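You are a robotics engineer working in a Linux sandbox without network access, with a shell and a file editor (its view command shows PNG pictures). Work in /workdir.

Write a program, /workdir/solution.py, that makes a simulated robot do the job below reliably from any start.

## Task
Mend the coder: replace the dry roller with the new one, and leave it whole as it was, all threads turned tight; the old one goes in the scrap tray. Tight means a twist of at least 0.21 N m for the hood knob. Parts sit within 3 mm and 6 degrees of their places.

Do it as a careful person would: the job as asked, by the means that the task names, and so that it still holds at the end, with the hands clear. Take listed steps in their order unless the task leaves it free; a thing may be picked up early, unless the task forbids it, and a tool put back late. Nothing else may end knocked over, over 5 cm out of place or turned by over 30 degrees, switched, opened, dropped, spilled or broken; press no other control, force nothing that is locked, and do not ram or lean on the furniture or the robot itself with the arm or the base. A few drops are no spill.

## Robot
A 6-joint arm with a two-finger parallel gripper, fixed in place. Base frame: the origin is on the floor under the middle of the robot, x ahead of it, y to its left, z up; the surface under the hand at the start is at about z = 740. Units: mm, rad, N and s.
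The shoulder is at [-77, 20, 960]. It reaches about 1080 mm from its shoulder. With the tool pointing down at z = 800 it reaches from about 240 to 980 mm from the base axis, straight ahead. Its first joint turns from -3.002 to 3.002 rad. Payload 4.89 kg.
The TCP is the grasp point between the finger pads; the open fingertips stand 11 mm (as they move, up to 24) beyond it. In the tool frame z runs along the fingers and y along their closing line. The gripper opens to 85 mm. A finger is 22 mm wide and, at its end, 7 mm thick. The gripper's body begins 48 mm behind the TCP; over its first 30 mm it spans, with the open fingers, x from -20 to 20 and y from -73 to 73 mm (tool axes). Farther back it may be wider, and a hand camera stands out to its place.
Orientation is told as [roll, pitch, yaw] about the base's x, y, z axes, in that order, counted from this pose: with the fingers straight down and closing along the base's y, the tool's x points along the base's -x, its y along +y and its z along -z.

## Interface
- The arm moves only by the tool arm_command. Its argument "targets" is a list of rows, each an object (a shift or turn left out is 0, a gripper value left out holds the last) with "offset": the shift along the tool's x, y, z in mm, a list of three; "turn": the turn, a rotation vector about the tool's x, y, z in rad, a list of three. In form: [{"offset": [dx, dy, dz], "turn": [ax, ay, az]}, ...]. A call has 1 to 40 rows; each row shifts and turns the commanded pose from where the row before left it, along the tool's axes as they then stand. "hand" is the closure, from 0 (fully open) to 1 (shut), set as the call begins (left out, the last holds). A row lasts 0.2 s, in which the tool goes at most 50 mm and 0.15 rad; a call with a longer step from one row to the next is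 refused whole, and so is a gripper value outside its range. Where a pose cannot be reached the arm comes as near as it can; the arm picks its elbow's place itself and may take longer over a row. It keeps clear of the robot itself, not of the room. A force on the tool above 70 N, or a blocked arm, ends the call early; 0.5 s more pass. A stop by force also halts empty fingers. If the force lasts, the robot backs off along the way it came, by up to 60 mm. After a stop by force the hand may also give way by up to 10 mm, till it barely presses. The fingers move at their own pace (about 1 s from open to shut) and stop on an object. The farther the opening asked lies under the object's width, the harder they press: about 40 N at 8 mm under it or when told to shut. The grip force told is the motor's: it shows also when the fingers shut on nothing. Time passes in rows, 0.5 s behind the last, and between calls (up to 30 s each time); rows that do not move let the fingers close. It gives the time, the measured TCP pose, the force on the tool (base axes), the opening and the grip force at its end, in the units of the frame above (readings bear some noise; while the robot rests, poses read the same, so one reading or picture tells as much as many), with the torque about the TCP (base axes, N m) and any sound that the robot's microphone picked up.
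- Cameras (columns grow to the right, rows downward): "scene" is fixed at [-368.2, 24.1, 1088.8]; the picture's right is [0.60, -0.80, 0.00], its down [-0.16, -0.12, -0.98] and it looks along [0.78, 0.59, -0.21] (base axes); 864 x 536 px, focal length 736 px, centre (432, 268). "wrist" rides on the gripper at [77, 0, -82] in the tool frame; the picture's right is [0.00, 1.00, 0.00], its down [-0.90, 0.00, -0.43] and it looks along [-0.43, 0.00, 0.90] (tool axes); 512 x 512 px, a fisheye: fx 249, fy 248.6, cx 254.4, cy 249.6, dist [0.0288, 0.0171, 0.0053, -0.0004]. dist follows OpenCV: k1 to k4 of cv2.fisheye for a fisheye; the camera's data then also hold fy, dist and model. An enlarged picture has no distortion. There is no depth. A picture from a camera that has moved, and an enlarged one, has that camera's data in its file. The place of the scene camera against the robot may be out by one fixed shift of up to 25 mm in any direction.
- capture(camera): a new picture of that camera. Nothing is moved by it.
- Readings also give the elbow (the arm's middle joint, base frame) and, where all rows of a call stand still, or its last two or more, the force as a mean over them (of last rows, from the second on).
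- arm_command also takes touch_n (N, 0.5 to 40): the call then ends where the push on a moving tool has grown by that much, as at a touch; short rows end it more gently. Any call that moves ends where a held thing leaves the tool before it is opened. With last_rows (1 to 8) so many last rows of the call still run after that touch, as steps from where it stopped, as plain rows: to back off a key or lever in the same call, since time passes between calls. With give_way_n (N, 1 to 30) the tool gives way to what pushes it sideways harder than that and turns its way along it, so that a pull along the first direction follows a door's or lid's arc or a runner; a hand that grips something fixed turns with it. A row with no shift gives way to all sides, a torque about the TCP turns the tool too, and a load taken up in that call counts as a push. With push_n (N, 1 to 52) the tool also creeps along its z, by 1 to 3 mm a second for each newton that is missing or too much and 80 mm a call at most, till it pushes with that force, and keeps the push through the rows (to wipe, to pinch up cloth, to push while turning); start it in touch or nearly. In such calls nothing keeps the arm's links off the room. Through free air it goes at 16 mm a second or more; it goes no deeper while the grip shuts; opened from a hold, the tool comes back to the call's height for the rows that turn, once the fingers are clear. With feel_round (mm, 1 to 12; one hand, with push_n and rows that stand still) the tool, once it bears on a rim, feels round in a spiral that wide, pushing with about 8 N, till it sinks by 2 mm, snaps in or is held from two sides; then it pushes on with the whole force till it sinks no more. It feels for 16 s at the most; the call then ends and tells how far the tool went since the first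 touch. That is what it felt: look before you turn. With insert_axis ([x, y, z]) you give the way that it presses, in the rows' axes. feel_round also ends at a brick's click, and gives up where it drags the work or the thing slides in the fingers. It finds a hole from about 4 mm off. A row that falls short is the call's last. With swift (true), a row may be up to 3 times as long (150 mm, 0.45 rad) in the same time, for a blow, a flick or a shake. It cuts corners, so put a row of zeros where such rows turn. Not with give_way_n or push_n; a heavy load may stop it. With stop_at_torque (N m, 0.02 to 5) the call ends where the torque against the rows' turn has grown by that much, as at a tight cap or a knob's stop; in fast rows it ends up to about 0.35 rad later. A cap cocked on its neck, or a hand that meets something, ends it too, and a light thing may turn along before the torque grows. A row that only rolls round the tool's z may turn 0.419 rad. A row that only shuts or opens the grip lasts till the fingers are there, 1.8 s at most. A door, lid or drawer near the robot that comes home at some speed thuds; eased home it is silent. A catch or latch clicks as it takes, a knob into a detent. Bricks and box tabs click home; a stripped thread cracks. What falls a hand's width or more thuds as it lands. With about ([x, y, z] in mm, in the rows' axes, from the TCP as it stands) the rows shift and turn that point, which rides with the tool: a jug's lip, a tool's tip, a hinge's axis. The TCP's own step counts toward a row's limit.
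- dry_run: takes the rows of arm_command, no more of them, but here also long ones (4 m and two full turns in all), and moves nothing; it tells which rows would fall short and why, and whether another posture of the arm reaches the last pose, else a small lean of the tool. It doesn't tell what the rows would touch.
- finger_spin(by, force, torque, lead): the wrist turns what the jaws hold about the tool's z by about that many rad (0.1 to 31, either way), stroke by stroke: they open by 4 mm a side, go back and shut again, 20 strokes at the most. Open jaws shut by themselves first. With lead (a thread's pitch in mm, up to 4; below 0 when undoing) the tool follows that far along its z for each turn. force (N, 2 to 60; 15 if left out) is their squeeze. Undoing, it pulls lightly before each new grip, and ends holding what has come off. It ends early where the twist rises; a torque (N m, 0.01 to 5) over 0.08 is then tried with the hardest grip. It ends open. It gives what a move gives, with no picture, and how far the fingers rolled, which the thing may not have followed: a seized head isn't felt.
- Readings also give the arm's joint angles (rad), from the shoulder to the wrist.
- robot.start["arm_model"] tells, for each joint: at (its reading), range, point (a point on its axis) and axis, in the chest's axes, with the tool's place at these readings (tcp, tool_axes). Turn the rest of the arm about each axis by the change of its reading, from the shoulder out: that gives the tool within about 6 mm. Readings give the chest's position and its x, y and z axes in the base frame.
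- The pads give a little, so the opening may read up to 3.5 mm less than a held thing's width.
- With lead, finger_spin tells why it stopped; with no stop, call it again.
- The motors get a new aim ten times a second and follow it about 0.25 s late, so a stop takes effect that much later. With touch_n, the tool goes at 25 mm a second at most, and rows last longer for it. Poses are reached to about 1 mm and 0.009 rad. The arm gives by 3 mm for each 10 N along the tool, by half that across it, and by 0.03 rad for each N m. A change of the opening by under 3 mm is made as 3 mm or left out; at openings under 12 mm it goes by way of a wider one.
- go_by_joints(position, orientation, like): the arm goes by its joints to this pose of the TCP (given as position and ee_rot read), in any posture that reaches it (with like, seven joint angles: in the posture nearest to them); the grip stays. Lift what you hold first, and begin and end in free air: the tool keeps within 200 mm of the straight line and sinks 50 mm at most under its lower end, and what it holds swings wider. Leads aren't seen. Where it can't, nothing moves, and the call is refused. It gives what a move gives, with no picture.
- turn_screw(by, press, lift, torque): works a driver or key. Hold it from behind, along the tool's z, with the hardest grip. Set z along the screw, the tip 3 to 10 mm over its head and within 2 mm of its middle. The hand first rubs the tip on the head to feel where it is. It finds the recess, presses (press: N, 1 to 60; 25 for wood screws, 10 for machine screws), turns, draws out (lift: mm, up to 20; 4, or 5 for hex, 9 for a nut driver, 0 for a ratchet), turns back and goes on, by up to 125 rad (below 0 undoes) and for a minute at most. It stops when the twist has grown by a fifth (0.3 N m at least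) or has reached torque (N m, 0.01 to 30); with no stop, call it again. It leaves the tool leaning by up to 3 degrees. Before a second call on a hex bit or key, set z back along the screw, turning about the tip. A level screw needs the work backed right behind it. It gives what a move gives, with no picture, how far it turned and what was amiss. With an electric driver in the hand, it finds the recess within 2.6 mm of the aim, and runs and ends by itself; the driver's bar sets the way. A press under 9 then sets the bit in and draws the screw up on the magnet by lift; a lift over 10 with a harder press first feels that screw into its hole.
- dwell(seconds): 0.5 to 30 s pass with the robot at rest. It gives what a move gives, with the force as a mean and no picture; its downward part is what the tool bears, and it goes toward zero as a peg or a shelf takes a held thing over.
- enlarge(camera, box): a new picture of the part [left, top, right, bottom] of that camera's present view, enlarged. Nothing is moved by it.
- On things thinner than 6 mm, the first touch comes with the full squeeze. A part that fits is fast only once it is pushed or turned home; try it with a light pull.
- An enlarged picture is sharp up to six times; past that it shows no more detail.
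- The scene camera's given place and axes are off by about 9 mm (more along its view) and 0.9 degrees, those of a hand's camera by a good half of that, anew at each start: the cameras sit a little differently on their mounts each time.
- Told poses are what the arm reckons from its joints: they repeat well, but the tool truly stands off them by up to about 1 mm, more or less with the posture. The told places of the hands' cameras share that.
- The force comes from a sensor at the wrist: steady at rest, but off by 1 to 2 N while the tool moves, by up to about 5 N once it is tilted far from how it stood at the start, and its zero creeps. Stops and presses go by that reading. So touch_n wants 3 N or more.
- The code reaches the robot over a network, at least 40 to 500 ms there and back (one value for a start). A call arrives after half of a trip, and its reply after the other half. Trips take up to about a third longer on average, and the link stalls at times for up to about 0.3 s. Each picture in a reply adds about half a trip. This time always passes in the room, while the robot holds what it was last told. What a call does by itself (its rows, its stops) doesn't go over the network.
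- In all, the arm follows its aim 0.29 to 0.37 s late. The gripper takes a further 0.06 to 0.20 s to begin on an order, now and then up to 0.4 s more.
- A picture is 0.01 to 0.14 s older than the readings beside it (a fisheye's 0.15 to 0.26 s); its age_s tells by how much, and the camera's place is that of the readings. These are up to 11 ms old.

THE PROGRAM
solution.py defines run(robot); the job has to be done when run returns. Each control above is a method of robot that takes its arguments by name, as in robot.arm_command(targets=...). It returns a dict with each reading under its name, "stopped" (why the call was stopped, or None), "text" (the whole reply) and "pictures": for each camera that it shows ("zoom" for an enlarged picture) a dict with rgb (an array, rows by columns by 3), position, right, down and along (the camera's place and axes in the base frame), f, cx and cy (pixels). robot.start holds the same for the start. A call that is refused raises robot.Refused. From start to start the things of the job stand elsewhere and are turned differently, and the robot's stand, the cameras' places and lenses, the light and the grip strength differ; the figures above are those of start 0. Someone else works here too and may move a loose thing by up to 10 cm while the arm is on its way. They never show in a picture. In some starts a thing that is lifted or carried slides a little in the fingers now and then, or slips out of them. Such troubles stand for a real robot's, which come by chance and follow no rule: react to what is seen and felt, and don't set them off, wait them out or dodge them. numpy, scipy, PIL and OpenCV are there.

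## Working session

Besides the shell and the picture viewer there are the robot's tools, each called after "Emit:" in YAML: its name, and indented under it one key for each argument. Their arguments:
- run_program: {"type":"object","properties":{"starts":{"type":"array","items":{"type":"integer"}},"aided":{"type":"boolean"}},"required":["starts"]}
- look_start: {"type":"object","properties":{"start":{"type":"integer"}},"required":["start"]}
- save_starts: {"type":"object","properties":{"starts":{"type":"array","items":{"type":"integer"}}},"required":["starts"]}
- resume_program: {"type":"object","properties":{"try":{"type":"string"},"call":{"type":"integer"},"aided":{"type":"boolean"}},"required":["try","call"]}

Start 0 reads:
time: 0.0
position: [4.8, 560.3, 1143.3]
ee_rot: [0.0, 0.0, 0.0]
ft_force: [0.0, 0.0, 0.0]
torque: [0.0, 0.0, 0.0]
gripper_width: 85.2
grasp_force: 0.1
joint angles: [1.429, 0.129, 0.0, 1.431, 1.56, 1.571, 1.429]
elbow: [60.9, 54.8, 1381.0]
chest position: [0.0, 0.2, 960.0]
chest axes: [[1.0, -0.0002, 0.0], [0.0002, 1.0, 0.0], [0.0, 0.0, 1.0]]
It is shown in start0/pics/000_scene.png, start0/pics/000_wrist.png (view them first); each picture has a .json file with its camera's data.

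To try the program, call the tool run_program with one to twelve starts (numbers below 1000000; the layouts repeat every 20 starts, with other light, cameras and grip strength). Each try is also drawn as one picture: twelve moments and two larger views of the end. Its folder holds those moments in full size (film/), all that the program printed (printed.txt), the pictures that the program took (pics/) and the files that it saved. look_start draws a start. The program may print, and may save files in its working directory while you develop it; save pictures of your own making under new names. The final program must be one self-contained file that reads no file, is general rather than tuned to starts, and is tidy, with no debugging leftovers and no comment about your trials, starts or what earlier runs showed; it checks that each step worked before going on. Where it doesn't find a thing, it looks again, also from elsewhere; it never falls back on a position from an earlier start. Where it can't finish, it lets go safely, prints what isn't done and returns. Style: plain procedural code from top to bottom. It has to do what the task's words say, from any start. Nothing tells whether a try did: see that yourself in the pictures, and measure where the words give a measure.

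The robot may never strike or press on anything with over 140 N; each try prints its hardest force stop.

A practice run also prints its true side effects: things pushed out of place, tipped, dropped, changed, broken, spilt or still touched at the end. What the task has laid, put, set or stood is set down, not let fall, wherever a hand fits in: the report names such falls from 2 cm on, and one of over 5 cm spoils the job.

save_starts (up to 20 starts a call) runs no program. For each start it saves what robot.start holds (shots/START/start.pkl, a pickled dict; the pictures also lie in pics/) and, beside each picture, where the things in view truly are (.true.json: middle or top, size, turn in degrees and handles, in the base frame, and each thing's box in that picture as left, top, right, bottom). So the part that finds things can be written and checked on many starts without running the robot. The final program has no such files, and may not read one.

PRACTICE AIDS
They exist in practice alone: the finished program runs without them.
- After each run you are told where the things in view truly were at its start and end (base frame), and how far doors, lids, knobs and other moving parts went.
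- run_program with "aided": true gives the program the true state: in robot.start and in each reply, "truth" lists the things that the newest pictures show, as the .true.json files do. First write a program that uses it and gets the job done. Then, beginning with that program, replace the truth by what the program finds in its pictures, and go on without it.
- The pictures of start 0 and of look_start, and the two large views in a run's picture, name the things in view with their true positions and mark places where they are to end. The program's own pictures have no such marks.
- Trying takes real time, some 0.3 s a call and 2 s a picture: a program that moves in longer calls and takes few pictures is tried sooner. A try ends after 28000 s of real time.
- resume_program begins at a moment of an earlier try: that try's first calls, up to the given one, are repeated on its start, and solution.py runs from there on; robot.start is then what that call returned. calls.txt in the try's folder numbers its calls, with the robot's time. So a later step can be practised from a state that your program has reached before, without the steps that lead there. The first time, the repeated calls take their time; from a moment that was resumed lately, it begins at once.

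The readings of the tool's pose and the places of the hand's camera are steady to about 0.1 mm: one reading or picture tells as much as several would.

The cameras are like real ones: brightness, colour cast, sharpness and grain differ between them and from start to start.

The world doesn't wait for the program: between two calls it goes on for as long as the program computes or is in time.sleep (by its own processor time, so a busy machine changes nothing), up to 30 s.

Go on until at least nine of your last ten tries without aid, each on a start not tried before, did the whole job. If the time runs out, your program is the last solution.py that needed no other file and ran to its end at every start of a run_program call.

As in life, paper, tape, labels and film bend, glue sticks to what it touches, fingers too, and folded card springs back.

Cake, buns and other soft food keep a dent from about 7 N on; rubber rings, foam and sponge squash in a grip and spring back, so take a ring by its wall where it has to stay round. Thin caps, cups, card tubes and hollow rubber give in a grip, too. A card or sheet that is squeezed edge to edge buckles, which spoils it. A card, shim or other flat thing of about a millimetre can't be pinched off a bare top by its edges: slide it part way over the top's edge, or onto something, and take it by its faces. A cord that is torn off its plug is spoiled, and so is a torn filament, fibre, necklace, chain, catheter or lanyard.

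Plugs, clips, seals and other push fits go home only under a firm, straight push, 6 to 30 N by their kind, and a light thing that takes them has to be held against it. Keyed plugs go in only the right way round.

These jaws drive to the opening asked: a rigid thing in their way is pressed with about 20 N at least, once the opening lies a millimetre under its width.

```bash
cd /workdir && ls -laR . | head -50 && cat start0/pics/*.json
```

```text
.:
total 16
drwxr-xr-x  4 agent agent 4096 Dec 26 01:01 .
drwxr-xr-x 22 root  root  4096 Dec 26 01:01 ..
drwxr-xr-x  2 agent agent 4096 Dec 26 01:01 pics
drwxr-xr-x  3 agent agent 4096 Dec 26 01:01 start0

./pics:
total 8
drwxr-xr-x 2 agent agent 4096 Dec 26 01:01 .
drwxr-xr-x 4 agent agent 4096 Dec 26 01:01 ..

./start0:
total 12
drwxr-xr-x 3 agent agent 4096 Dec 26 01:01 .
drwxr-xr-x 4 agent agent 4096 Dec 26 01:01 ..
drwxr-xr-x 2 agent agent 4096 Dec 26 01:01 pics

./start0/pics:
total 916
drwxr-xr-x 2 agent agent   4096 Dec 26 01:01 .
drwxr-xr-x 3 agent agent   4096 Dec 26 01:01 ..
-rw-r--r-- 1 agent agent    196 Jan  1  1970 000_scene.json
-rw-r--r-- 1 agent agent 599179 Jan  1  1970 000_scene.png
-rw-r--r-- 1 agent agent    269 Jan  1  1970 000_wrist.json
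-rw-r--r-- 1 agent agent 319249 Jan  1  1970 000_wrist.png
{"position": [-368.2, 24.1, 1088.8], "right": [0.6006, -0.7995, 0.0], "down": [-0.1642, -0.1234, -0.9787], "along": [0.7825, 0.5878, -0.2054], "f": 736.3, "cx": 432.0, "cy": 268.0, "age_s": 0.035}{"position": [-71.7, 560.7, 1225.5], "right": [-0.0012, 1.0, 0.0003], "down": [0.9024, 0.0009, 0.4309], "along": [0.4309, 0.0006, -0.9025], "f": 249.0, "cx": 254.4, "cy": 249.6, "fy": 248.6, "dist": [0.0288, 0.0171, 0.0053, -0.0004], "model": "fisheye", "age_s": 0.243}
```

View /workdir/start0/pics/000_scene.png

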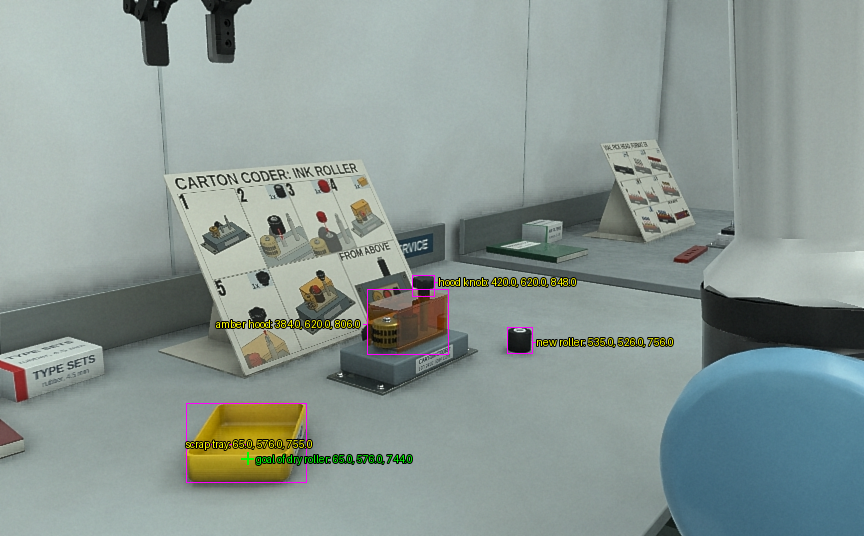

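View /workdir/start0/pics/000_wrist.png

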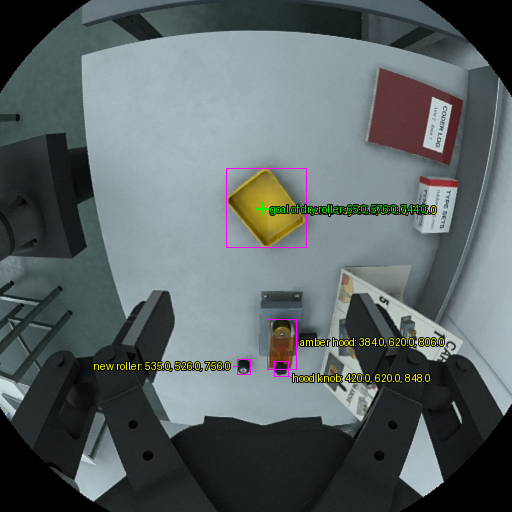

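Emit:
save_starts:
  starts: [0,1,2,3,4,5,6,7,8,9,10,11,12,13,14,15,16,17,18,19]

```text
shots/0: start.pkl, pics/000_scene.true.json, pics/000_wrist.true.json
shots/1: start.pkl, pics/000_scene.true.json, pics/000_wrist.true.json
shots/2: start.pkl, pics/000_scene.true.json, pics/000_wrist.true.json
shots/3: start.pkl, pics/000_scene.true.json, pics/000_wrist.true.json
shots/4: start.pkl, pics/000_scene.true.json, pics/000_wrist.true.json
shots/5: start.pkl, pics/000_scene.true.json, pics/000_wrist.true.json
shots/6: start.pkl, pics/000_scene.true.json, pics/000_wrist.true.json
shots/7: start.pkl, pics/000_scene.true.json, pics/000_wrist.true.json
shots/8: start.pkl, pics/000_scene.true.json, pics/000_wrist.true.json
shots/9: start.pkl, pics/000_scene.true.json, pics/000_wrist.true.json
shots/10: start.pkl, pics/000_scene.true.json, pics/000_wrist.true.json
shots/11: start.pkl, pics/000_scene.true.json, pics/000_wrist.true.json
shots/12: start.pkl, pics/000_scene.true.json, pics/000_wrist.true.json
shots/13: start.pkl, pics/000_scene.true.json, pics/000_wrist.true.json
shots/14: start.pkl, pics/000_scene.true.json, pics/000_wrist.true.json
shots/15: start.pkl, pics/000_scene.true.json, pics/000_wrist.true.json
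shots/16: start.pkl, pics/000_scene.true.json, pics/000_wrist.true.json
shots/17: start.pkl, pics/000_scene.true.json, pics/000_wrist.true.json
shots/18: start.pkl, pics/000_scene.true.json, pics/000_wrist.true.json
shots/19: start.pkl, pics/000_scene.true.json, pics/000_wrist.true.json
```

```bash
cd /workdir && nproc && free -g && python3 -c "import numpy, scipy, cv2, PIL; print(numpy.__version__, scipy.__version__, cv2.__version__, PIL.__version__)"; python3 --version; pip list 2>/dev/null
```

```text
2
               total        used        free      shared  buff/cache   available
Mem:               3           0           3           0           0           3
Swap:              0           0           0
2.3.5 1.16.1 4.12.0 12.3.0
Python 3.13.15
```

```bash
cd /workdir && ls -R shots/0 && cat shots/0/pics/*.true.json && python3 -c "
import pickle
s=pickle.load(open('shots/0/start.pkl','rb'))
for k,v in s.items():
    if k=='pictures':
        for c,p in v.items(): print(c,{a:(b if a!='rgb' else b.shape) for a,b in p.items()})
    else: print(k,repr(v))
"
```

```text
shots/0:
pics
start.pkl

shots/0/pics:
000_scene.json
000_scene.png
000_scene.true.json
000_wrist.json
000_wrist.png
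000_wrist.true.json
{"time_s": 0.0, "things": [{"name": "new roller", "centre": [535.0, 526.0, 756.0], "size": [36.0, 36.0, 32.0], "yaw": 106.0, "tilt": 0, "foot_top_z": [740.0, 772.0], "box": [507, 327, 532, 353]}, {"name": "amber hood", "centre": [384.0, 620.0, 806.0], "size": [112.0, 56.0, 60.0], "yaw": 0.0, "tilt": 0, "foot_top_z": [776.0, 836.0], "box": [367, 289, 448, 354]}, {"name": "hood knob", "centre": [420.0, 620.0, 848.0], "size": [33.0, 33.0, 24.0], "yaw": 0.0, "tilt": 0, "foot_top_z": [836.0, 860.0], "box": [412, 275, 434, 296]}, {"name": "scrap tray", "top": [65.0, 576.0, 744.0], "size": [120.0, 90.0], "yaw": 38.0}, {"name": "scrap tray", "centre": [65.0, 576.0, 755.0], "size": [130.0, 100.0, 30.0], "yaw": 38.0, "tilt": 0, "foot_top_z": [740.0, 770.0], "box": [186, 403, 306, 482]}]}{"time_s": 0.0, "things": [{"name": "new roller", "centre": [535.0, 526.0, 756.0], "size": [36.0, 36.0, 32.0], "yaw": 106.0, "tilt": 0, "foot_top_z": [740.0, 772.0], "box": [237, 359, 250, 374]}, {"name": "amber hood", "centre": [384.0, 620.0, 806.0], "size": [112.0, 56.0, 60.0], "yaw": 0.0, "tilt": 0, "foot_top_z": [776.0, 836.0], "box": [267, 319, 296, 369]}, {"name": "hood knob", "centre": [420.0, 620.0, 848.0], "size": [33.0, 33.0, 24.0], "yaw": 0.0, "tilt": 0, "foot_top_z": [836.0, 860.0], "box": [274, 361, 288, 376]}, {"name": "scrap tray", "top": [65.0, 576.0, 744.0], "size": [120.0, 90.0], "yaw": 38.0}, {"name": "scrap tray", "centre": [65.0, 576.0, 755.0], "size": [130.0, 100.0, 30.0], "yaw": 38.0, "tilt": 0, "foot_top_z": [740.0, 770.0], "box": [226, 168, 306, 247]}]}stopped None
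text 'time: 0.0\nposition: [4.8, 560.3, 1143.3]\nee_rot: [0.0, 0.0, 0.0]\nft_force: [0.0, 0.0, 0.0]\ntorque: [0.0, 0.0, 0.0]\ngripper_width: 85.2\ngrasp_force: 0.1\njoint angles: [1.429, 0.129, 0.0, 1.431, 1.56, 1.571, 1.429]\nelbow: [60.9, 54.8, 1381.0]\nchest position: [0.0, 0.2, 960.0]\nchest axes: [[1.0, -0.0002, 0.0], [0.0002, 1.0, 0.0], [0.0, 0.0, 1.0]]'
time 0.0
position [4.8, 560.3, 1143.3]
ee_rot [0.0, 0.0, 0.0]
ft_force [0.0, 0.0, 0.0]
torque [0.0, 0.0, 0.0]
gripper_width 85.2
grasp_force 0.1
joint angles [1.429, 0.129, 0.0, 1.431, 1.56, 1.571, 1.429]
elbow [60.9, 54.8, 1381.0]
chest position [0.0, 0.2, 960.0]
chest axes [[1.0, -0.0002, 0.0], [0.0002, 1.0, 0.0], [0.0, 0.0, 1.0]]
scene {'position': array([-368.2,   24.1, 1088.8]), 'right': array([ 0.6006, -0.7995,  0.    ]), 'down': array([-0.1642, -0.1234, -0.9787]), 'along': array([ 0.7825,  0.5878, -0.2054]), 'f': 736.3, 'cx': 432.0, 'cy': 268.0, 'age_s': 0.035, 'rgb': (536, 864, 3)}
wrist {'position': array([ -71.7,  560.7, 1225.5]), 'right': array([-1.2e-03,  1.0e+00,  3.0e-04]), 'down': array([9.024e-01, 9.000e-04, 4.309e-01]), 'along': array([ 4.309e-01,  6.000e-04, -9.025e-01]), 'f': 249.0, 'cx': 254.4, 'cy': 249.6, 'fy': 248.6, 'dist': array([ 0.0288,  0.0171,  0.0053, -0.0004]), 'model': 'fisheye', 'age_s': 0.243, 'rgb': (512, 512, 3)}
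arm_model {'at': [1.4289, 0.12968, 0.0, 1.431, 1.56085, 1.5708, 1.4289], 'range': [[-2.96706, 2.96706], [-1.65806, 1.95477], [0.0, 0.0], [0.03491, 2.86234], [-1.15192, 4.76475], [-2.96706, 2.96706], [-3.05433, 3.05433]], 'point': [[60.0, 0.0, 0.0], [-76.6, 19.5, 0.0], [-76.6, 19.5, 0.0], [60.8, 55.4, 421.4], [116.3, 443.4, 425.4], [-9.4, 461.4, 425.4], [4.7, 560.4, 325.4]], 'axis': [[0.0, 0.0, 1.0], [-0.9899, 0.1414, 0.0], [0.0, 0.0, 0.0], [-0.9899, 0.1414, 0.0], [0.9899, -0.1414, 0.0], [-0.1414, -0.9899, -0.0002], [0.0001, 0.0002, -1.0]], 'slides': [False, False, False, False, False, False, False], 'tcp': [4.7, 560.4, 183.4], 'tool_axes': [[-1.0, 0.0, -0.0001], [0.0, 1.0, 0.0002], [0.0001, 0.0002, -1.0]]}
```

```bash
cd /workdir && mkdir -p w && python3 -c "
import pickle,json
import numpy as np
from PIL import Image
for i in range(20):
    s=pickle.load(open(f'shots/{i}/start.pkl','rb'))
    print(i,s['position'],s['ee_rot'],s['joint angles'],s['chest position'],s['pictures']['scene']['position'],s['pictures']['scene']['along'],s['pictures']['scene']['f'],s['pictures']['wrist']['f'])
    seen={}
    for c in ['scene','wrist']:
        for t in json.load(open(f'shots/{i}/pics/000_{c}.true.json'))['things']:
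            if 'centre' in t: seen.setdefault(t['name'],[t['centre'],t['size'],t['yaw'],[]])[3].append(c)
    for k,v in seen.items(): print('    ',k,v)
for c,(w,h),n in [('scene',(648,402),3),('wrist',(400,400),5)]:
    for part in range(2 if c=='scene' else 1):
        ids=list(range(20)) if c=='wrist' else list(range(part*12,min(20,part*12+12)))
        M=Image.new('RGB',(w*n,h*((len(ids)+n-1)//n)))
        for j,i in enumerate(ids):
            M.paste(Image.open(f'shots/{i}/pics/000_{c}.png').resize((w,h)),((j%n)*w,(j//n)*h))
        M.save(f'w/m_{c}{part}.png')
"
```

```text
0 [4.8, 560.3, 1143.3] [0.0, 0.0, 0.0] [1.429, 0.129, 0.0, 1.431, 1.56, 1.571, 1.429] [0.0, 0.2, 960.0] [-368.2   24.1 1088.8] [ 0.7825  0.5878 -0.2054] 736.3 249.0
     new roller [[535.0, 526.0, 756.0], [36.0, 36.0, 32.0], 106.0, ['scene', 'wrist']]
     amber hood [[384.0, 620.0, 806.0], [112.0, 56.0, 60.0], 0.0, ['scene', 'wrist']]
     hood knob [[420.0, 620.0, 848.0], [33.0, 33.0, 24.0], 0.0, ['scene', 'wrist']]
     scrap tray [[65.0, 576.0, 755.0], [130.0, 100.0, 30.0], 38.0, ['scene', 'wrist']]
1 [356.0, 336.6, 1143.9] [0.0, 0.0, 0.0] [0.546, -0.152, 0.0, 1.707, 1.557, 1.571, 0.546] [0.0, -0.2, 960.0] [ 748.5 -443.5 1118.7] [-0.2248  0.9528 -0.2041] 736.3 249.0
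     new roller [[591.0, 330.0, 756.0], [36.0, 36.0, 32.0], 138.0, ['scene', 'wrist']]
     amber hood [[675.0, 344.0, 806.0], [112.0, 56.0, 60.0], -45.0, ['scene', 'wrist']]
     hood knob [[700.0, 318.0, 848.0], [33.0, 33.0, 24.0], -45.0, ['scene', 'wrist']]
     scrap tray [[450.0, 385.0, 755.0], [130.0, 100.0, 30.0], -21.0, ['scene', 'wrist']]
2 [434.8, -155.6, 1117.6] [0.0, 0.0, -0.002] [-0.73, -0.258, 0.0, 1.857, 1.599, 1.571, -0.728] [0.1, -0.0, 959.9] [ -77.2 -609.2 1143.9] [ 0.8505  0.4647 -0.2462] 736.3 249.0
     new roller [[564.0, -298.0, 756.0], [36.0, 36.0, 32.0], -174.0, ['scene', 'wrist']]
     amber hood [[720.0, -284.0, 806.0], [112.0, 56.0, 60.0], -90.0, ['scene', 'wrist']]
     hood knob [[720.0, -320.0, 848.0], [33.0, 33.0, 24.0], -90.0, ['scene', 'wrist']]
3 [490.0, -225.9, 1066.6] [-0.002, 0.0, 0.0] [-0.763, -0.042, 0.0, 1.808, 1.766, 1.573, -0.763] [-0.1, -0.1, 960.0] [ 229.  -961.7 1181.3] [ 0.4212  0.8518 -0.3116] 736.3 249.0
     new roller [[576.0, -418.0, 756.0], [36.0, 36.0, 32.0], 55.0, ['scene', 'wrist']]
     amber hood [[670.0, -334.0, 806.0], [112.0, 56.0, 60.0], -90.0, ['scene', 'wrist']]
     hood knob [[670.0, -370.0, 848.0], [33.0, 33.0, 24.0], -90.0, ['scene', 'wrist']]
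     scrap tray [[515.0, -85.0, 755.0], [130.0, 100.0, 30.0], -78.0, ['scene', 'wrist']]
4 [500.8, 226.7, 1073.0] [0.0, 0.0, 0.0] [0.202, -0.019, 0.0, 1.77, 1.751, 1.571, 0.201] [-0.0, -0.0, 960.0] [-319.8  127.2 1152.6] [ 0.8007  0.5443 -0.2503] 736.3 249.0
     new roller [[505.0, 512.0, 756.0], [36.0, 36.0, 32.0], -119.0, ['scene', 'wrist']]
     amber hood [[484.0, 620.0, 806.0], [112.0, 56.0, 60.0], 0.0, ['scene', 'wrist']]
     hood knob [[520.0, 620.0, 848.0], [33.0, 33.0, 24.0], 0.0, ['scene', 'wrist']]
     dry roller [[478.0, 620.0, 798.0], [36.0, 36.0, 32.0], 0.0, ['scene', 'wrist']]
5 [471.4, 275.9, 1052.3] [0.0, 0.0, 0.0] [0.318, -0.01, 0.0, 1.815, 1.803, 1.571, 0.318] [-0.0, 0.0, 960.1] [ 948.6   33.  1219.1] [-0.756   0.5645 -0.3314] 736.3 249.0
     new roller [[349.0, 403.0, 756.0], [36.0, 36.0, 32.0], -111.0, ['scene', 'wrist']]
     amber hood [[334.0, 620.0, 806.0], [112.0, 56.0, 60.0], 0.0, ['scene', 'wrist']]
     hood knob [[370.0, 620.0, 848.0], [33.0, 33.0, 24.0], 0.0, ['scene', 'wrist']]
6 [476.3, 312.3, 1124.2] [0.0, -0.002, 0.0] [0.382, 0.026, 0.0, 1.593, 1.621, 1.571, 0.382] [0.0, 0.2, 960.0] [ 940.5 -716.9 1404.5] [-0.2105  0.8796 -0.4266] 736.3 249.0
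     new roller [[732.0, 143.0, 756.0], [36.0, 36.0, 32.0], -15.0, ['scene', 'wrist']]
     amber hood [[710.0, 308.0, 806.0], [112.0, 56.0, 60.0], -45.0, ['scene', 'wrist']]
     hood knob [[735.0, 283.0, 848.0], [33.0, 33.0, 24.0], -45.0, ['scene', 'wrist']]
     scrap tray [[594.0, 521.0, 755.0], [130.0, 100.0, 30.0], -46.0, ['scene', 'wrist']]
7 [433.7, 305.8, 1110.1] [0.0, 0.0, 0.0] [0.405, -0.063, 0.0, 1.716, 1.653, 1.571, 0.405] [0.2, 0.1, 959.9] [ 687.8 -514.8 1180.8] [-0.032   0.9489 -0.3139] 736.3 249.0
     new roller [[740.0, 121.0, 756.0], [36.0, 36.0, 32.0], 134.0, ['scene', 'wrist']]
     amber hood [[781.0, 238.0, 806.0], [112.0, 56.0, 60.0], -45.0, ['scene', 'wrist']]
     hood knob [[806.0, 212.0, 848.0], [33.0, 33.0, 24.0], -45.0, ['scene', 'wrist']]
     scrap tray [[559.0, 389.0, 755.0], [130.0, 100.0, 30.0], -80.0, ['scene', 'wrist']]
8 [-62.5, 503.8, 1084.2] [0.003, -0.002, 0.0] [1.55, 0.03, 0.0, 1.691, 1.724, 1.573, 1.55] [0.1, -0.2, 960.0] [1055.4  367.6 1209. ] [-0.867   0.3344 -0.3694] 722.9 249.0
     new roller [[520.0, 580.0, 756.0], [36.0, 36.0, 32.0], -174.0, ['scene', 'wrist']]
     amber hood [[384.0, 720.0, 806.0], [112.0, 56.0, 60.0], 0.0, ['scene', 'wrist']]
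     hood knob [[420.0, 720.0, 848.0], [33.0, 33.0, 24.0], 0.0, ['scene', 'wrist']]
     scrap tray [[163.0, 553.0, 755.0], [130.0, 100.0, 30.0], 8.0, ['scene', 'wrist']]
9 [367.7, -298.2, 1063.2] [-0.002, 0.0, 0.0] [-1.087, -0.187, 0.0, 1.943, 1.759, 1.571, -1.087] [0.1, -0.1, 960.0] [ 171.5  357.3 1194.4] [ 0.5745 -0.7417 -0.3462] 704.2 249.0
     new roller [[688.0, -481.0, 756.0], [36.0, 36.0, 32.0], 0.0, ['scene', 'wrist']]
     amber hood [[720.0, -284.0, 806.0], [112.0, 56.0, 60.0], -90.0, ['scene', 'wrist']]
     hood knob [[720.0, -320.0, 848.0], [33.0, 33.0, 24.0], -90.0, ['scene', 'wrist']]
10 [294.7, 373.2, 1042.5] [0.0, 0.0, 0.0] [0.702, -0.141, 0.0, 1.96, 1.819, 1.571, 0.7] [0.0, 0.0, 959.9] [ -61.5 -351.9 1090.8] [ 0.7555  0.6331 -0.1686] 736.3 249.0
     new roller [[765.0, -112.0, 756.0], [36.0, 36.0, 32.0], -52.0, ['scene', 'wrist']]
     amber hood [[670.0, 166.0, 806.0], [112.0, 56.0, 60.0], -90.0, ['scene', 'wrist']]
     hood knob [[670.0, 130.0, 848.0], [33.0, 33.0, 24.0], -90.0, ['scene', 'wrist']]
11 [594.6, 3.9, 1076.4] [0.0, -0.004, 0.0] [-0.246, 0.072, 0.0, 1.669, 1.742, 1.571, -0.246] [0.2, 0.0, 960.0] [ 651.1 -652.3 1082.6] [-0.0586  0.9846 -0.1649] 736.3 249.0
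     new roller [[551.0, 101.0, 756.0], [36.0, 36.0, 32.0], -109.0, ['scene', 'wrist']]
     amber hood [[710.0, 238.0, 806.0], [112.0, 56.0, 60.0], -45.0, ['scene', 'wrist']]
     hood knob [[735.0, 212.0, 848.0], [33.0, 33.0, 24.0], -45.0, ['scene', 'wrist']]
     scrap tray [[477.0, 264.0, 755.0], [130.0, 100.0, 30.0], -85.0, ['scene', 'wrist']]
12 [543.8, 219.0, 1057.4] [0.0, -0.002, 0.0] [0.171, 0.073, 0.0, 1.716, 1.789, 1.571, 0.169] [0.1, 0.1, 960.1] [-465.5  265.8 1081.1] [ 0.9274  0.3203 -0.1934] 736.3 249.0
     new roller [[258.0, 737.0, 756.0], [36.0, 36.0, 32.0], -81.0, ['scene', 'wrist']]
     amber hood [[434.0, 670.0, 806.0], [112.0, 56.0, 60.0], 0.0, ['scene', 'wrist']]
     red retaining cap [[428.0, 670.0, 822.0], [22.0, 22.0, 14.0], 0.0, ['scene', 'wrist']]
     hood knob [[470.0, 670.0, 848.0], [33.0, 33.0, 24.0], 0.0, ['scene', 'wrist']]
     dry roller [[428.0, 670.0, 798.0], [36.0, 36.0, 32.0], 0.0, ['scene', 'wrist']]
13 [620.5, -19.5, 1087.1] [0.0, 0.0, 0.002] [-0.276, 0.133, 0.0, 1.571, 1.703, 1.571, -0.278] [-0.0, 0.0, 960.0] [  -5.8  616.2 1262.5] [ 0.7563 -0.4614 -0.4638] 621.6 249.0
     new roller [[786.0, 89.0, 756.0], [36.0, 36.0, 32.0], -51.0, ['scene', 'wrist']]
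     amber hood [[675.0, 273.0, 806.0], [112.0, 56.0, 60.0], -45.0, ['scene', 'wrist']]
     hood knob [[700.0, 248.0, 848.0], [33.0, 33.0, 24.0], -45.0, ['scene', 'wrist']]
     dry roller [[670.0, 277.0, 798.0], [36.0, 36.0, 32.0], -45.0, ['scene', 'wrist']]
14 [555.3, 74.5, 1073.3] [0.0, 0.0, 0.0] [-0.12, -0.007, 0.0, 1.758, 1.749, 1.571, -0.12] [0.2, 0.0, 960.1] [   25.2 -1055.2  1123.1] [ 0.6525  0.7294 -0.2056] 736.3 249.0
     new roller [[682.0, -596.0, 756.0], [36.0, 36.0, 32.0], -3.0, ['scene', 'wrist']]
     amber hood [[670.0, -434.0, 806.0], [112.0, 56.0, 60.0], -90.0, ['scene', 'wrist']]
     hood knob [[670.0, -470.0, 848.0], [33.0, 33.0, 24.0], -90.0, ['scene', 'wrist']]
15 [387.9, -243.3, 1048.8] [0.0, 0.0, 0.0] [-0.972, -0.232, 0.0, 2.014, 1.784, 1.571, -0.972] [0.0, -0.0, 960.1] [ 160.4 -988.7 1063.7] [ 0.4399  0.8753 -0.2005] 677.6 249.0
     new roller [[437.0, -527.0, 756.0], [36.0, 36.0, 32.0], 79.0, ['scene', 'wrist']]
     amber hood [[620.0, -334.0, 806.0], [112.0, 56.0, 60.0], -90.0, ['scene', 'wrist']]
     hood knob [[620.0, -370.0, 848.0], [33.0, 33.0, 24.0], -90.0, ['scene', 'wrist']]
     scrap tray [[597.0, -42.0, 755.0], [130.0, 100.0, 30.0], -96.0, ['scene', 'wrist']]
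16 [448.9, -407.4, 1096.8] [0.0, 0.0, 0.0] [-1.049, 0.136, 0.0, 1.543, 1.679, 1.571, -1.049] [-0.1, -0.0, 959.9] [  -62.  -1030.2  1078.7] [ 0.6438  0.7464 -0.1688] 736.3 249.0
     new roller [[374.0, -456.0, 756.0], [36.0, 36.0, 32.0], -72.0, ['scene', 'wrist']]
     amber hood [[620.0, -484.0, 806.0], [112.0, 56.0, 60.0], -90.0, ['scene', 'wrist']]
     hood knob [[620.0, -520.0, 848.0], [33.0, 33.0, 24.0], -90.0, ['scene', 'wrist']]
17 [414.0, 459.4, 1128.9] [0.0, -0.002, 0.0] [0.681, 0.171, 0.0, 1.421, 1.592, 1.571, 0.682] [-0.0, 0.0, 960.0] [-741.5  304.4 1166.6] [ 0.9106  0.3523 -0.2161] 736.3 249.0
     new roller [[602.0, 819.0, 756.0], [36.0, 36.0, 32.0], 71.0, ['scene', 'wrist']]
     amber hood [[334.0, 770.0, 806.0], [112.0, 56.0, 60.0], 0.0, ['scene', 'wrist']]
     hood knob [[370.0, 770.0, 848.0], [33.0, 33.0, 24.0], 0.0, ['scene', 'wrist']]
     dry roller [[328.0, 770.0, 798.0], [36.0, 36.0, 32.0], 0.0, ['scene', 'wrist']]
18 [182.2, -593.4, 1070.3] [-0.002, 0.0, 0.0] [-1.59, 0.244, 0.0, 1.48, 1.726, 1.571, -1.59] [0.0, -0.0, 960.0] [  180.8 -1391.1  1360.1] [ 0.2813  0.8862 -0.3682] 736.3 249.0
     new roller [[453.0, -479.0, 756.0], [36.0, 36.0, 32.0], 54.0, ['scene', 'wrist']]
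     amber hood [[620.0, -334.0, 806.0], [112.0, 56.0, 60.0], -90.0, ['scene', 'wrist']]
     hood knob [[620.0, -370.0, 848.0], [33.0, 33.0, 24.0], -90.0, ['scene', 'wrist']]
19 [339.8, -353.6, 1044.1] [0.0, 0.0, 0.002] [-1.203, -0.117, 0.0, 1.934, 1.819, 1.571, -1.204] [-0.2, 0.0, 960.1] [ 874.4   86.3 1213.8] [-0.5533 -0.7443 -0.3739] 677.8 249.0
     new roller [[248.0, -639.0, 756.0], [36.0, 36.0, 32.0], -86.0, ['scene', 'wrist']]
     amber hood [[379.0, -639.0, 806.0], [112.0, 56.0, 60.0], -135.0, ['scene', 'wrist']]
     hood knob [[354.0, -665.0, 848.0], [33.0, 33.0, 24.0], -135.0, ['scene', 'wrist']]
     dry roller [[383.0, -635.0, 798.0], [36.0, 36.0, 32.0], -135.0, ['scene', 'wrist']]
     scrap tray [[632.0, -502.0, 755.0], [130.0, 100.0, 30.0], -170.0, ['scene', 'wrist']]
```

View /workdir/w/m_scene0.png

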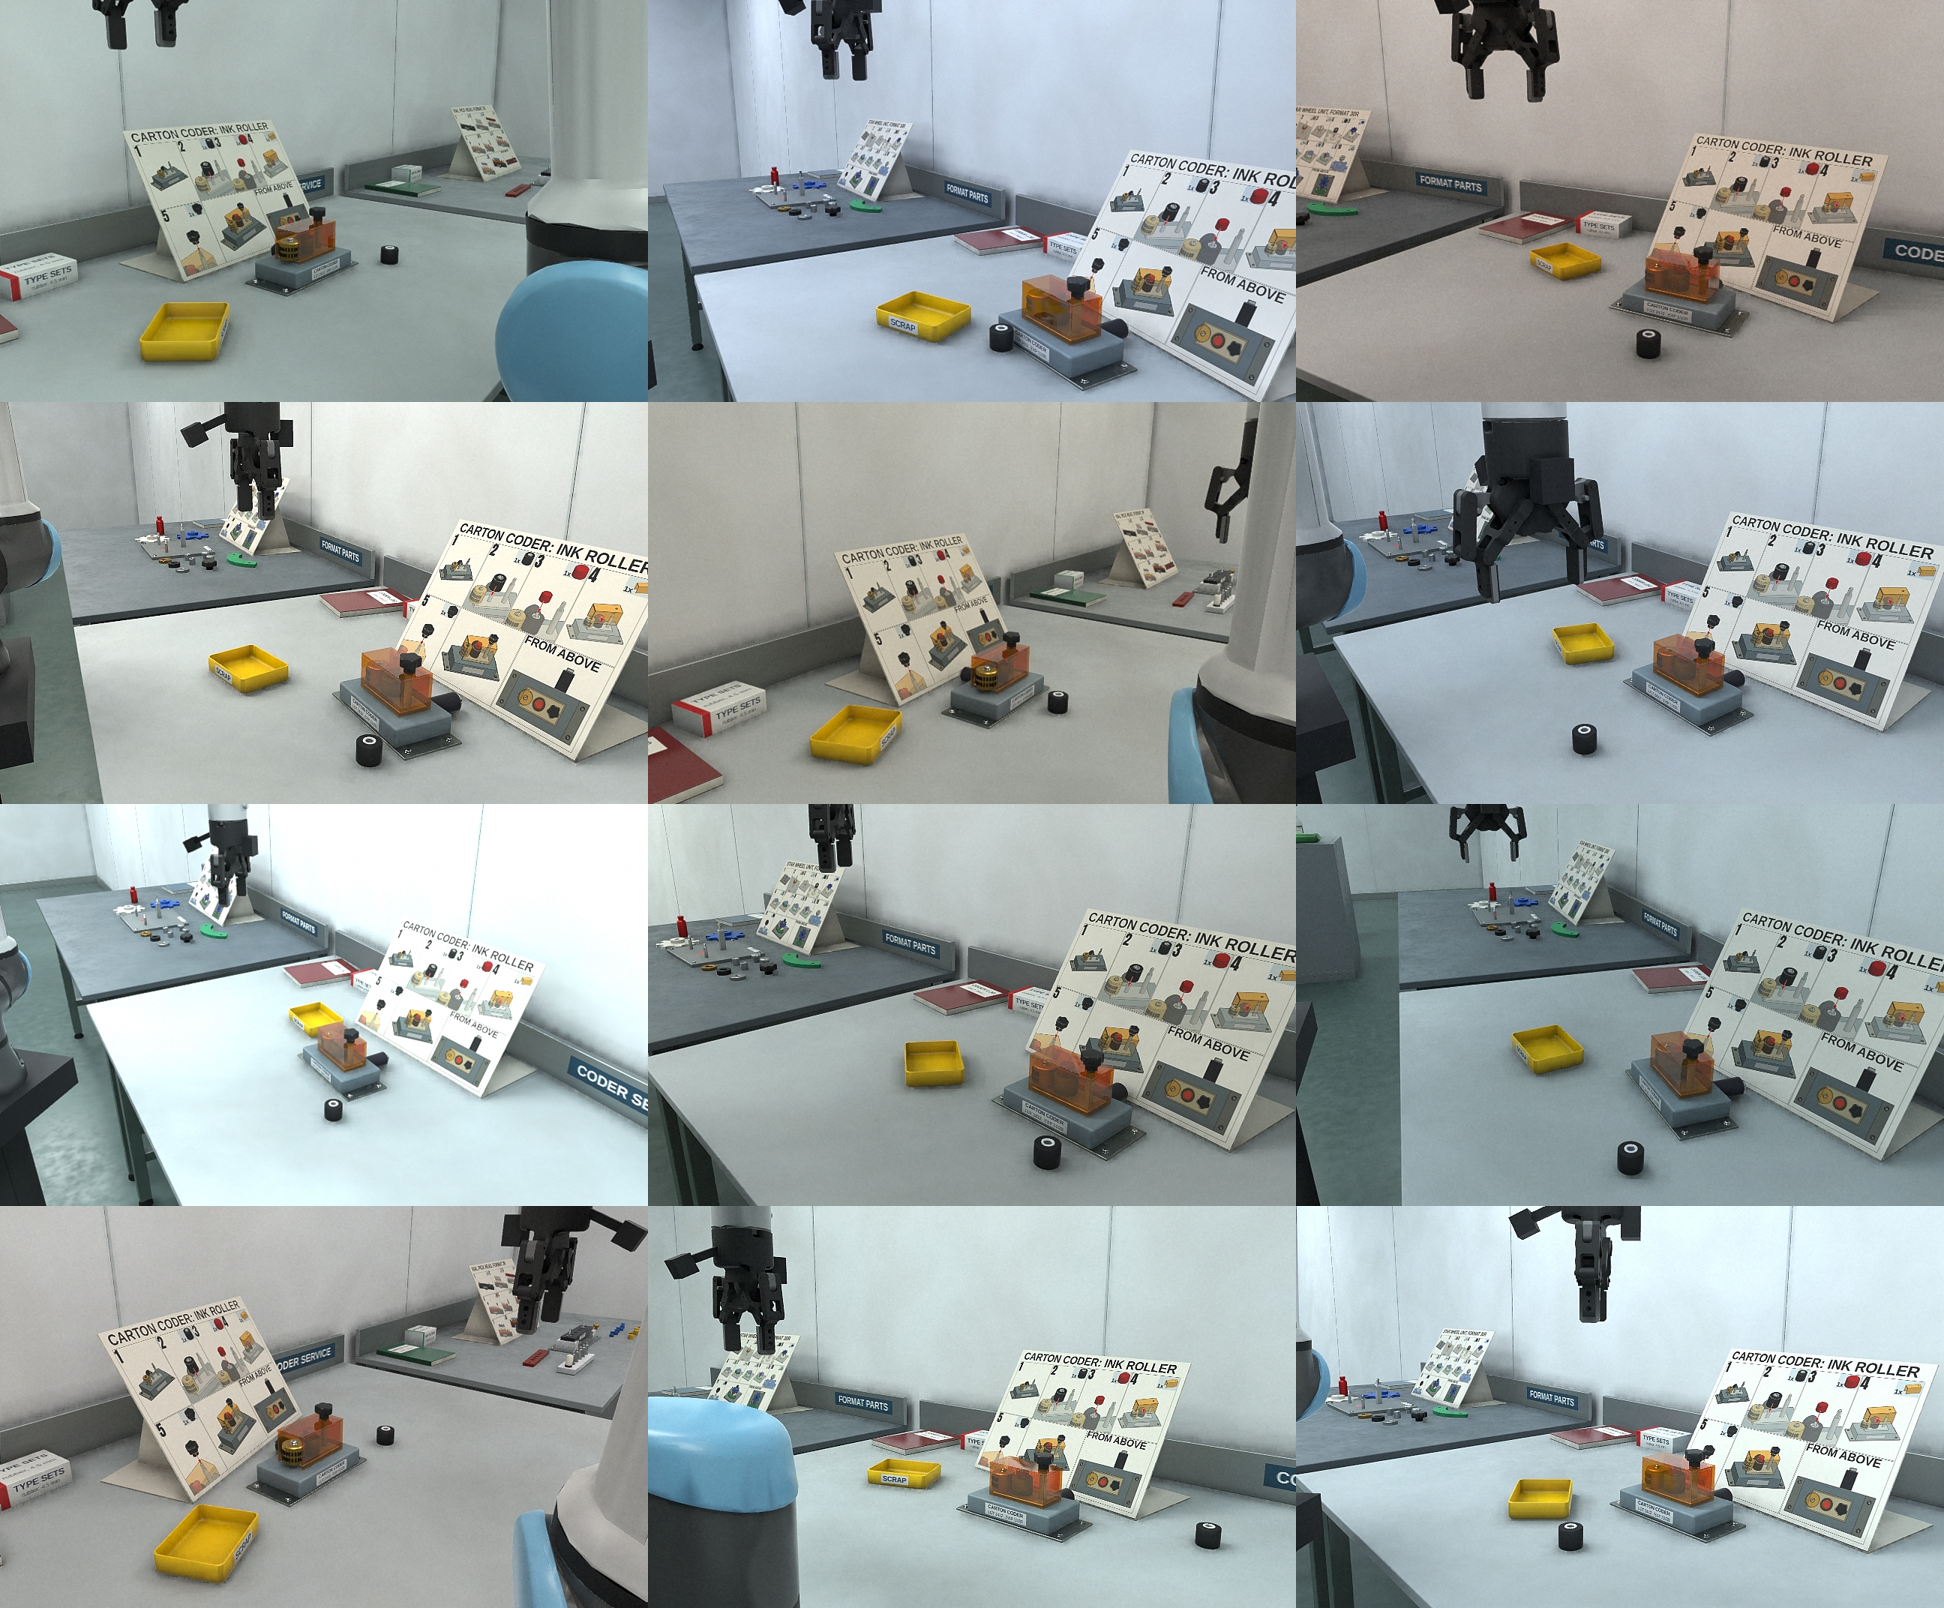

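View /workdir/w/m_wrist0.png

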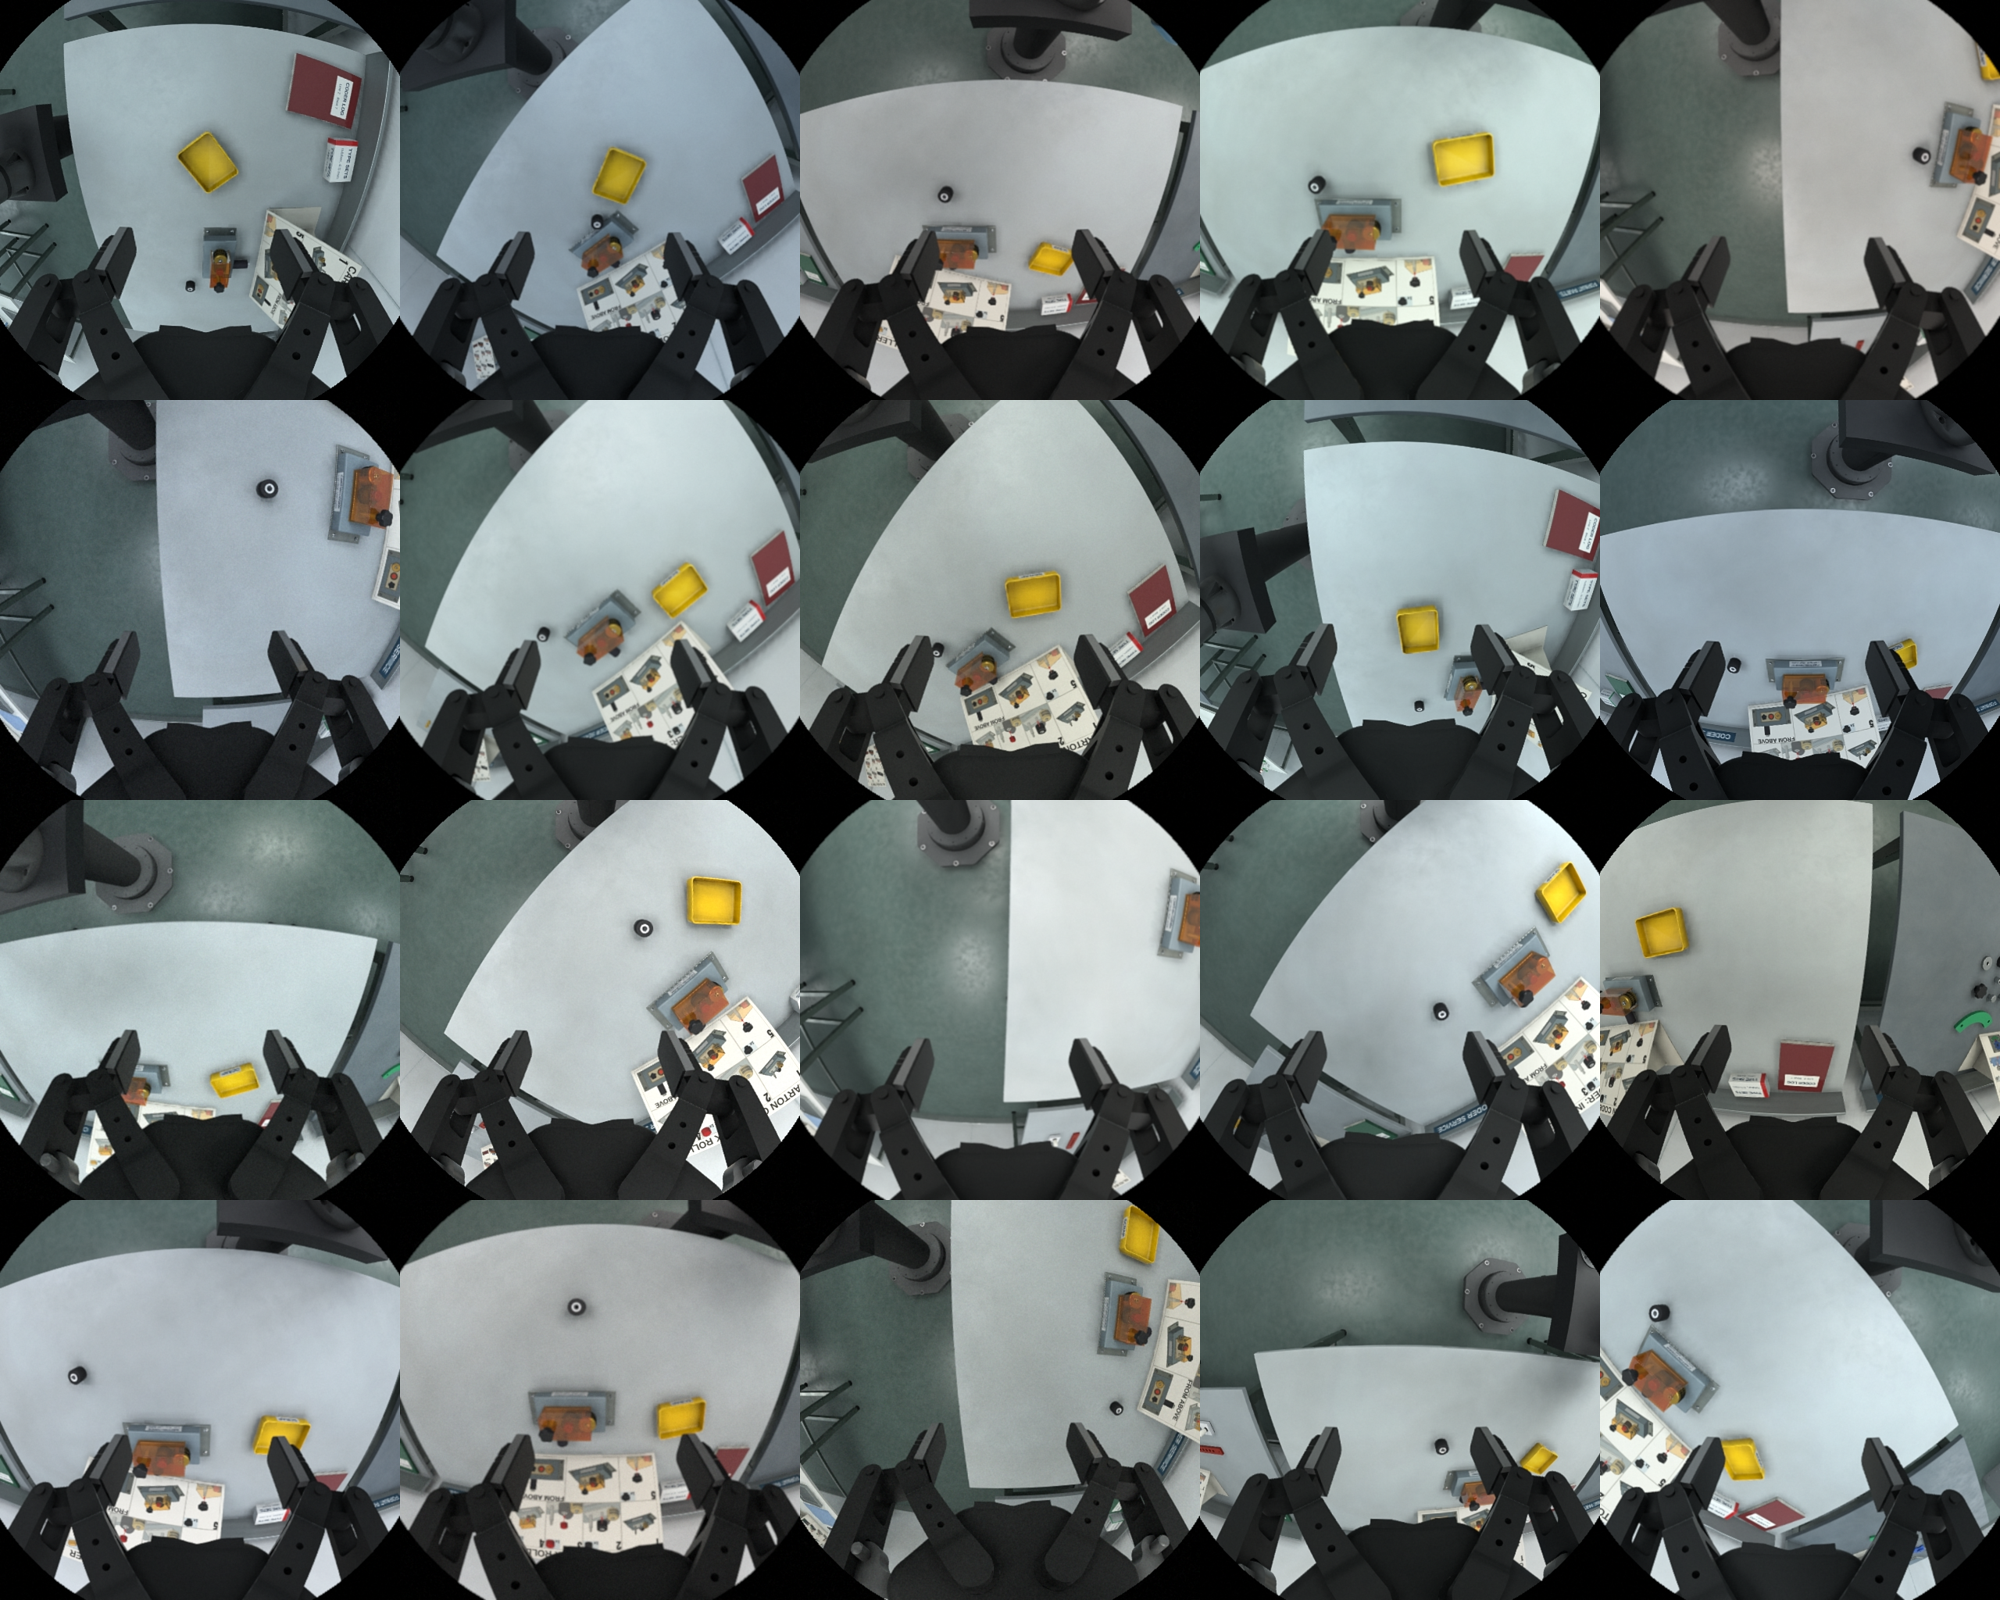

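```bash
cd /workdir && cat > lib0.py <<'EOF'
import numpy as np, cv2, pickle, json
from scipy.spatial.transform import Rotation as Rot
R0=np.diag([-1.,1.,-1.])
def tool_R(r): return Rot.from_euler('xyz',r['ee_rot']).as_matrix()@R0
def down_R(yaw): return Rot.from_euler('z',yaw).as_matrix()@R0
EOF
cat > solution.py <<'EOF'
import numpy as np, cv2, pickle, json
from scipy.spatial.transform import Rotation as Rot
R0=np.diag([-1.,1.,-1.])
def tool_R(r): return Rot.from_euler('xyz',r['ee_rot']).as_matrix()@R0
def down_R(yaw): return Rot.from_euler('z',yaw).as_matrix()@R0
def run(robot):
    print([m for m in dir(robot) if not m.startswith('_')])
    for box in ([540,150,864,480],[580,180,740,300],[680,190,864,330],[520,280,700,430],[640,320,830,470],[440,310,630,480],[465,435,520,490]):
        r=robot.enlarge(camera='scene',box=box)
        print(r['text'],{k:(v if k!='rgb' else v.shape) for k,v in r['pictures']['zoom'].items()})
    r=robot.arm_command(targets=[{'offset':[0,0,0]}])
    print(r['text'],r.keys(),r['pictures'].keys())
    print(r.get('truth'))
    r=robot.enlarge(camera='wrist',box=[120,220,280,340])
    print(r['text'],{k:(v if k!='rgb' else v.shape) for k,v in r['pictures']['zoom'].items()})
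EOF
```

```text
(no output)
```

Emit:
run_program:
  starts: [3]
  aided: true

```text
start 3: the program ran to its end; ended at 2 s after 9 calls; force stops 0; side effects: none; picture: runs/002_start3/film.png
truly, at the start (base frame, mm): new roller middle [576.0, -418.0, 756.0], turned 55.0 degrees; amber hood middle [670.0, -334.0, 806.0], turned -90.0 degrees; hood knob middle [670.0, -370.0, 848.0], turned -90.0 degrees; scrap tray top [515.0, -85.0, 744.0], turned -78.0 degrees; scrap tray middle [515.0, -85.0, 755.0], turned -78.0 degrees
truly, at the end (base frame, mm): new roller middle [576.0, -418.0, 756.0], turned 55.0 degrees; amber hood middle [670.0, -334.0, 806.0], turned -90.0 degrees; hood knob middle [670.0, -370.0, 848.0], turned -90.0 degrees; scrap tray top [515.0, -85.0, 744.0], turned -78.0 degrees; scrap tray middle [515.0, -85.0, 755.0], turned -78.0 degrees
'right': array([ 0.8964, -0.4432,  0.    ]), 'down': array([-0.1381, -0.2793, -0.9502]), 'along': array([ 0.4212,  0.8518, -0.3116]), 'f': 2631.1, 'cx': -650.7, 'cy': -185.8, 'age_s': 0.122, 'rgb': (536, 864, 3)}
3.15 times; it has an f, cx and cy of its own {'position': array([ 229. , -961.7, 1181.3]), 'right': array([ 0.8964, -0.4432,  0.    ]), 'down': array([-0.1381, -0.2793, -0.9502]), 'along': array([ 0.4212,  0.8518, -0.3116]), 'f': 2321.6, 'cx': 107.2, 'cy': -132.4, 'age_s': 0.099, 'rgb': (536, 864, 3)}
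9.75 times; it has an f, cx and cy of its own {'position': array([ 229. , -961.7, 1181.3]), 'right': array([ 0.8964, -0.4432,  0.    ]), 'down': array([-0.1381, -0.2793, -0.9502]), 'along': array([ 0.4212,  0.8518, -0.3116]), 'f': 7175.8, 'cx': -157.6, 'cy': -1627.5, 'age_s': 0.075, 'rgb': (536, 864, 3)}
time: 1.7
position: [490.1, -225.7, 1066.6]
ee_rot: [-0.002, 0.0, 0.0]
ft_force: [0.1, 0.0, 0.1]
mean force: [0.03, -0.01, 0.05]
torque: [0.01, 0.01, 0.0]
gripper_width: 85.2
grasp_force: 0.1
joint angles: [-0.763, -0.042, 0.0, 1.808, 1.766, 1.573, -0.761]
elbow: [52.0, 16.9, 1384.9]
joints allow a turn about the tool's z of: [3.665, -2.269]
chest position: [-0.1, -0.1, 960.0]
chest axes: [[1.0, 0.0, 0.0], [0.0, 1.0, 0.0], [0.0, 0.0, 1.0]] dict_keys(['stopped', 'text', 'time', 'position', 'ee_rot', 'ft_force', 'mean force', 'torque', 'gripper_width', 'grasp_force', 'joint angles', 'elbow', "joints allow a turn about the tool's z of", 'chest position', 'chest axes', 'truth', 'pictures']) dict_keys([])
[{'name': 'new roller', 'centre': [576.0, -418.0, 756.0], 'size': [36.0, 36.0, 32.0], 'yaw': 55.0, 'tilt': 0, 'foot_top_z': [740.0, 772.0]}, {'name': 'amber hood', 'centre': [670.0, -334.0, 806.0], 'size': [112.0, 56.0, 60.0], 'yaw': -90.0, 'tilt': 0, 'foot_top_z': [776.0, 836.0]}, {'name': 'hood knob', 'centre': [670.0, -370.0, 848.0], 'size': [33.0, 33.0, 24.0], 'yaw': -90.0, 'tilt': 0, 'foot_top_z': [836.0, 860.0]}, {'name': 'scrap tray', 'top': [515.0, -85.0, 744.0], 'size': [120.0, 90.0], 'yaw': -78.0}, {'name': 'scrap tray', 'centre': [515.0, -85.0, 755.0], 'size': [130.0, 100.0, 30.0], 'yaw': -78.0, 'tilt': 0, 'foot_top_z': [740.0, 770.0]}]
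2.83 times; it has an f, cx and cy of its own {'position': array([ 413.7, -225.5, 1148.6]), 'right': array([ 0.001 ,  1.    , -0.0018]), 'down': array([ 9.029e-01, -1.000e-04,  4.300e-01]), 'along': array([ 0.43  , -0.0021, -0.9029]), 'f': 705.0, 'cx': 436.2, 'cy': 155.0, 'age_s': 0.234, 'rgb': (512, 512, 3)}
```

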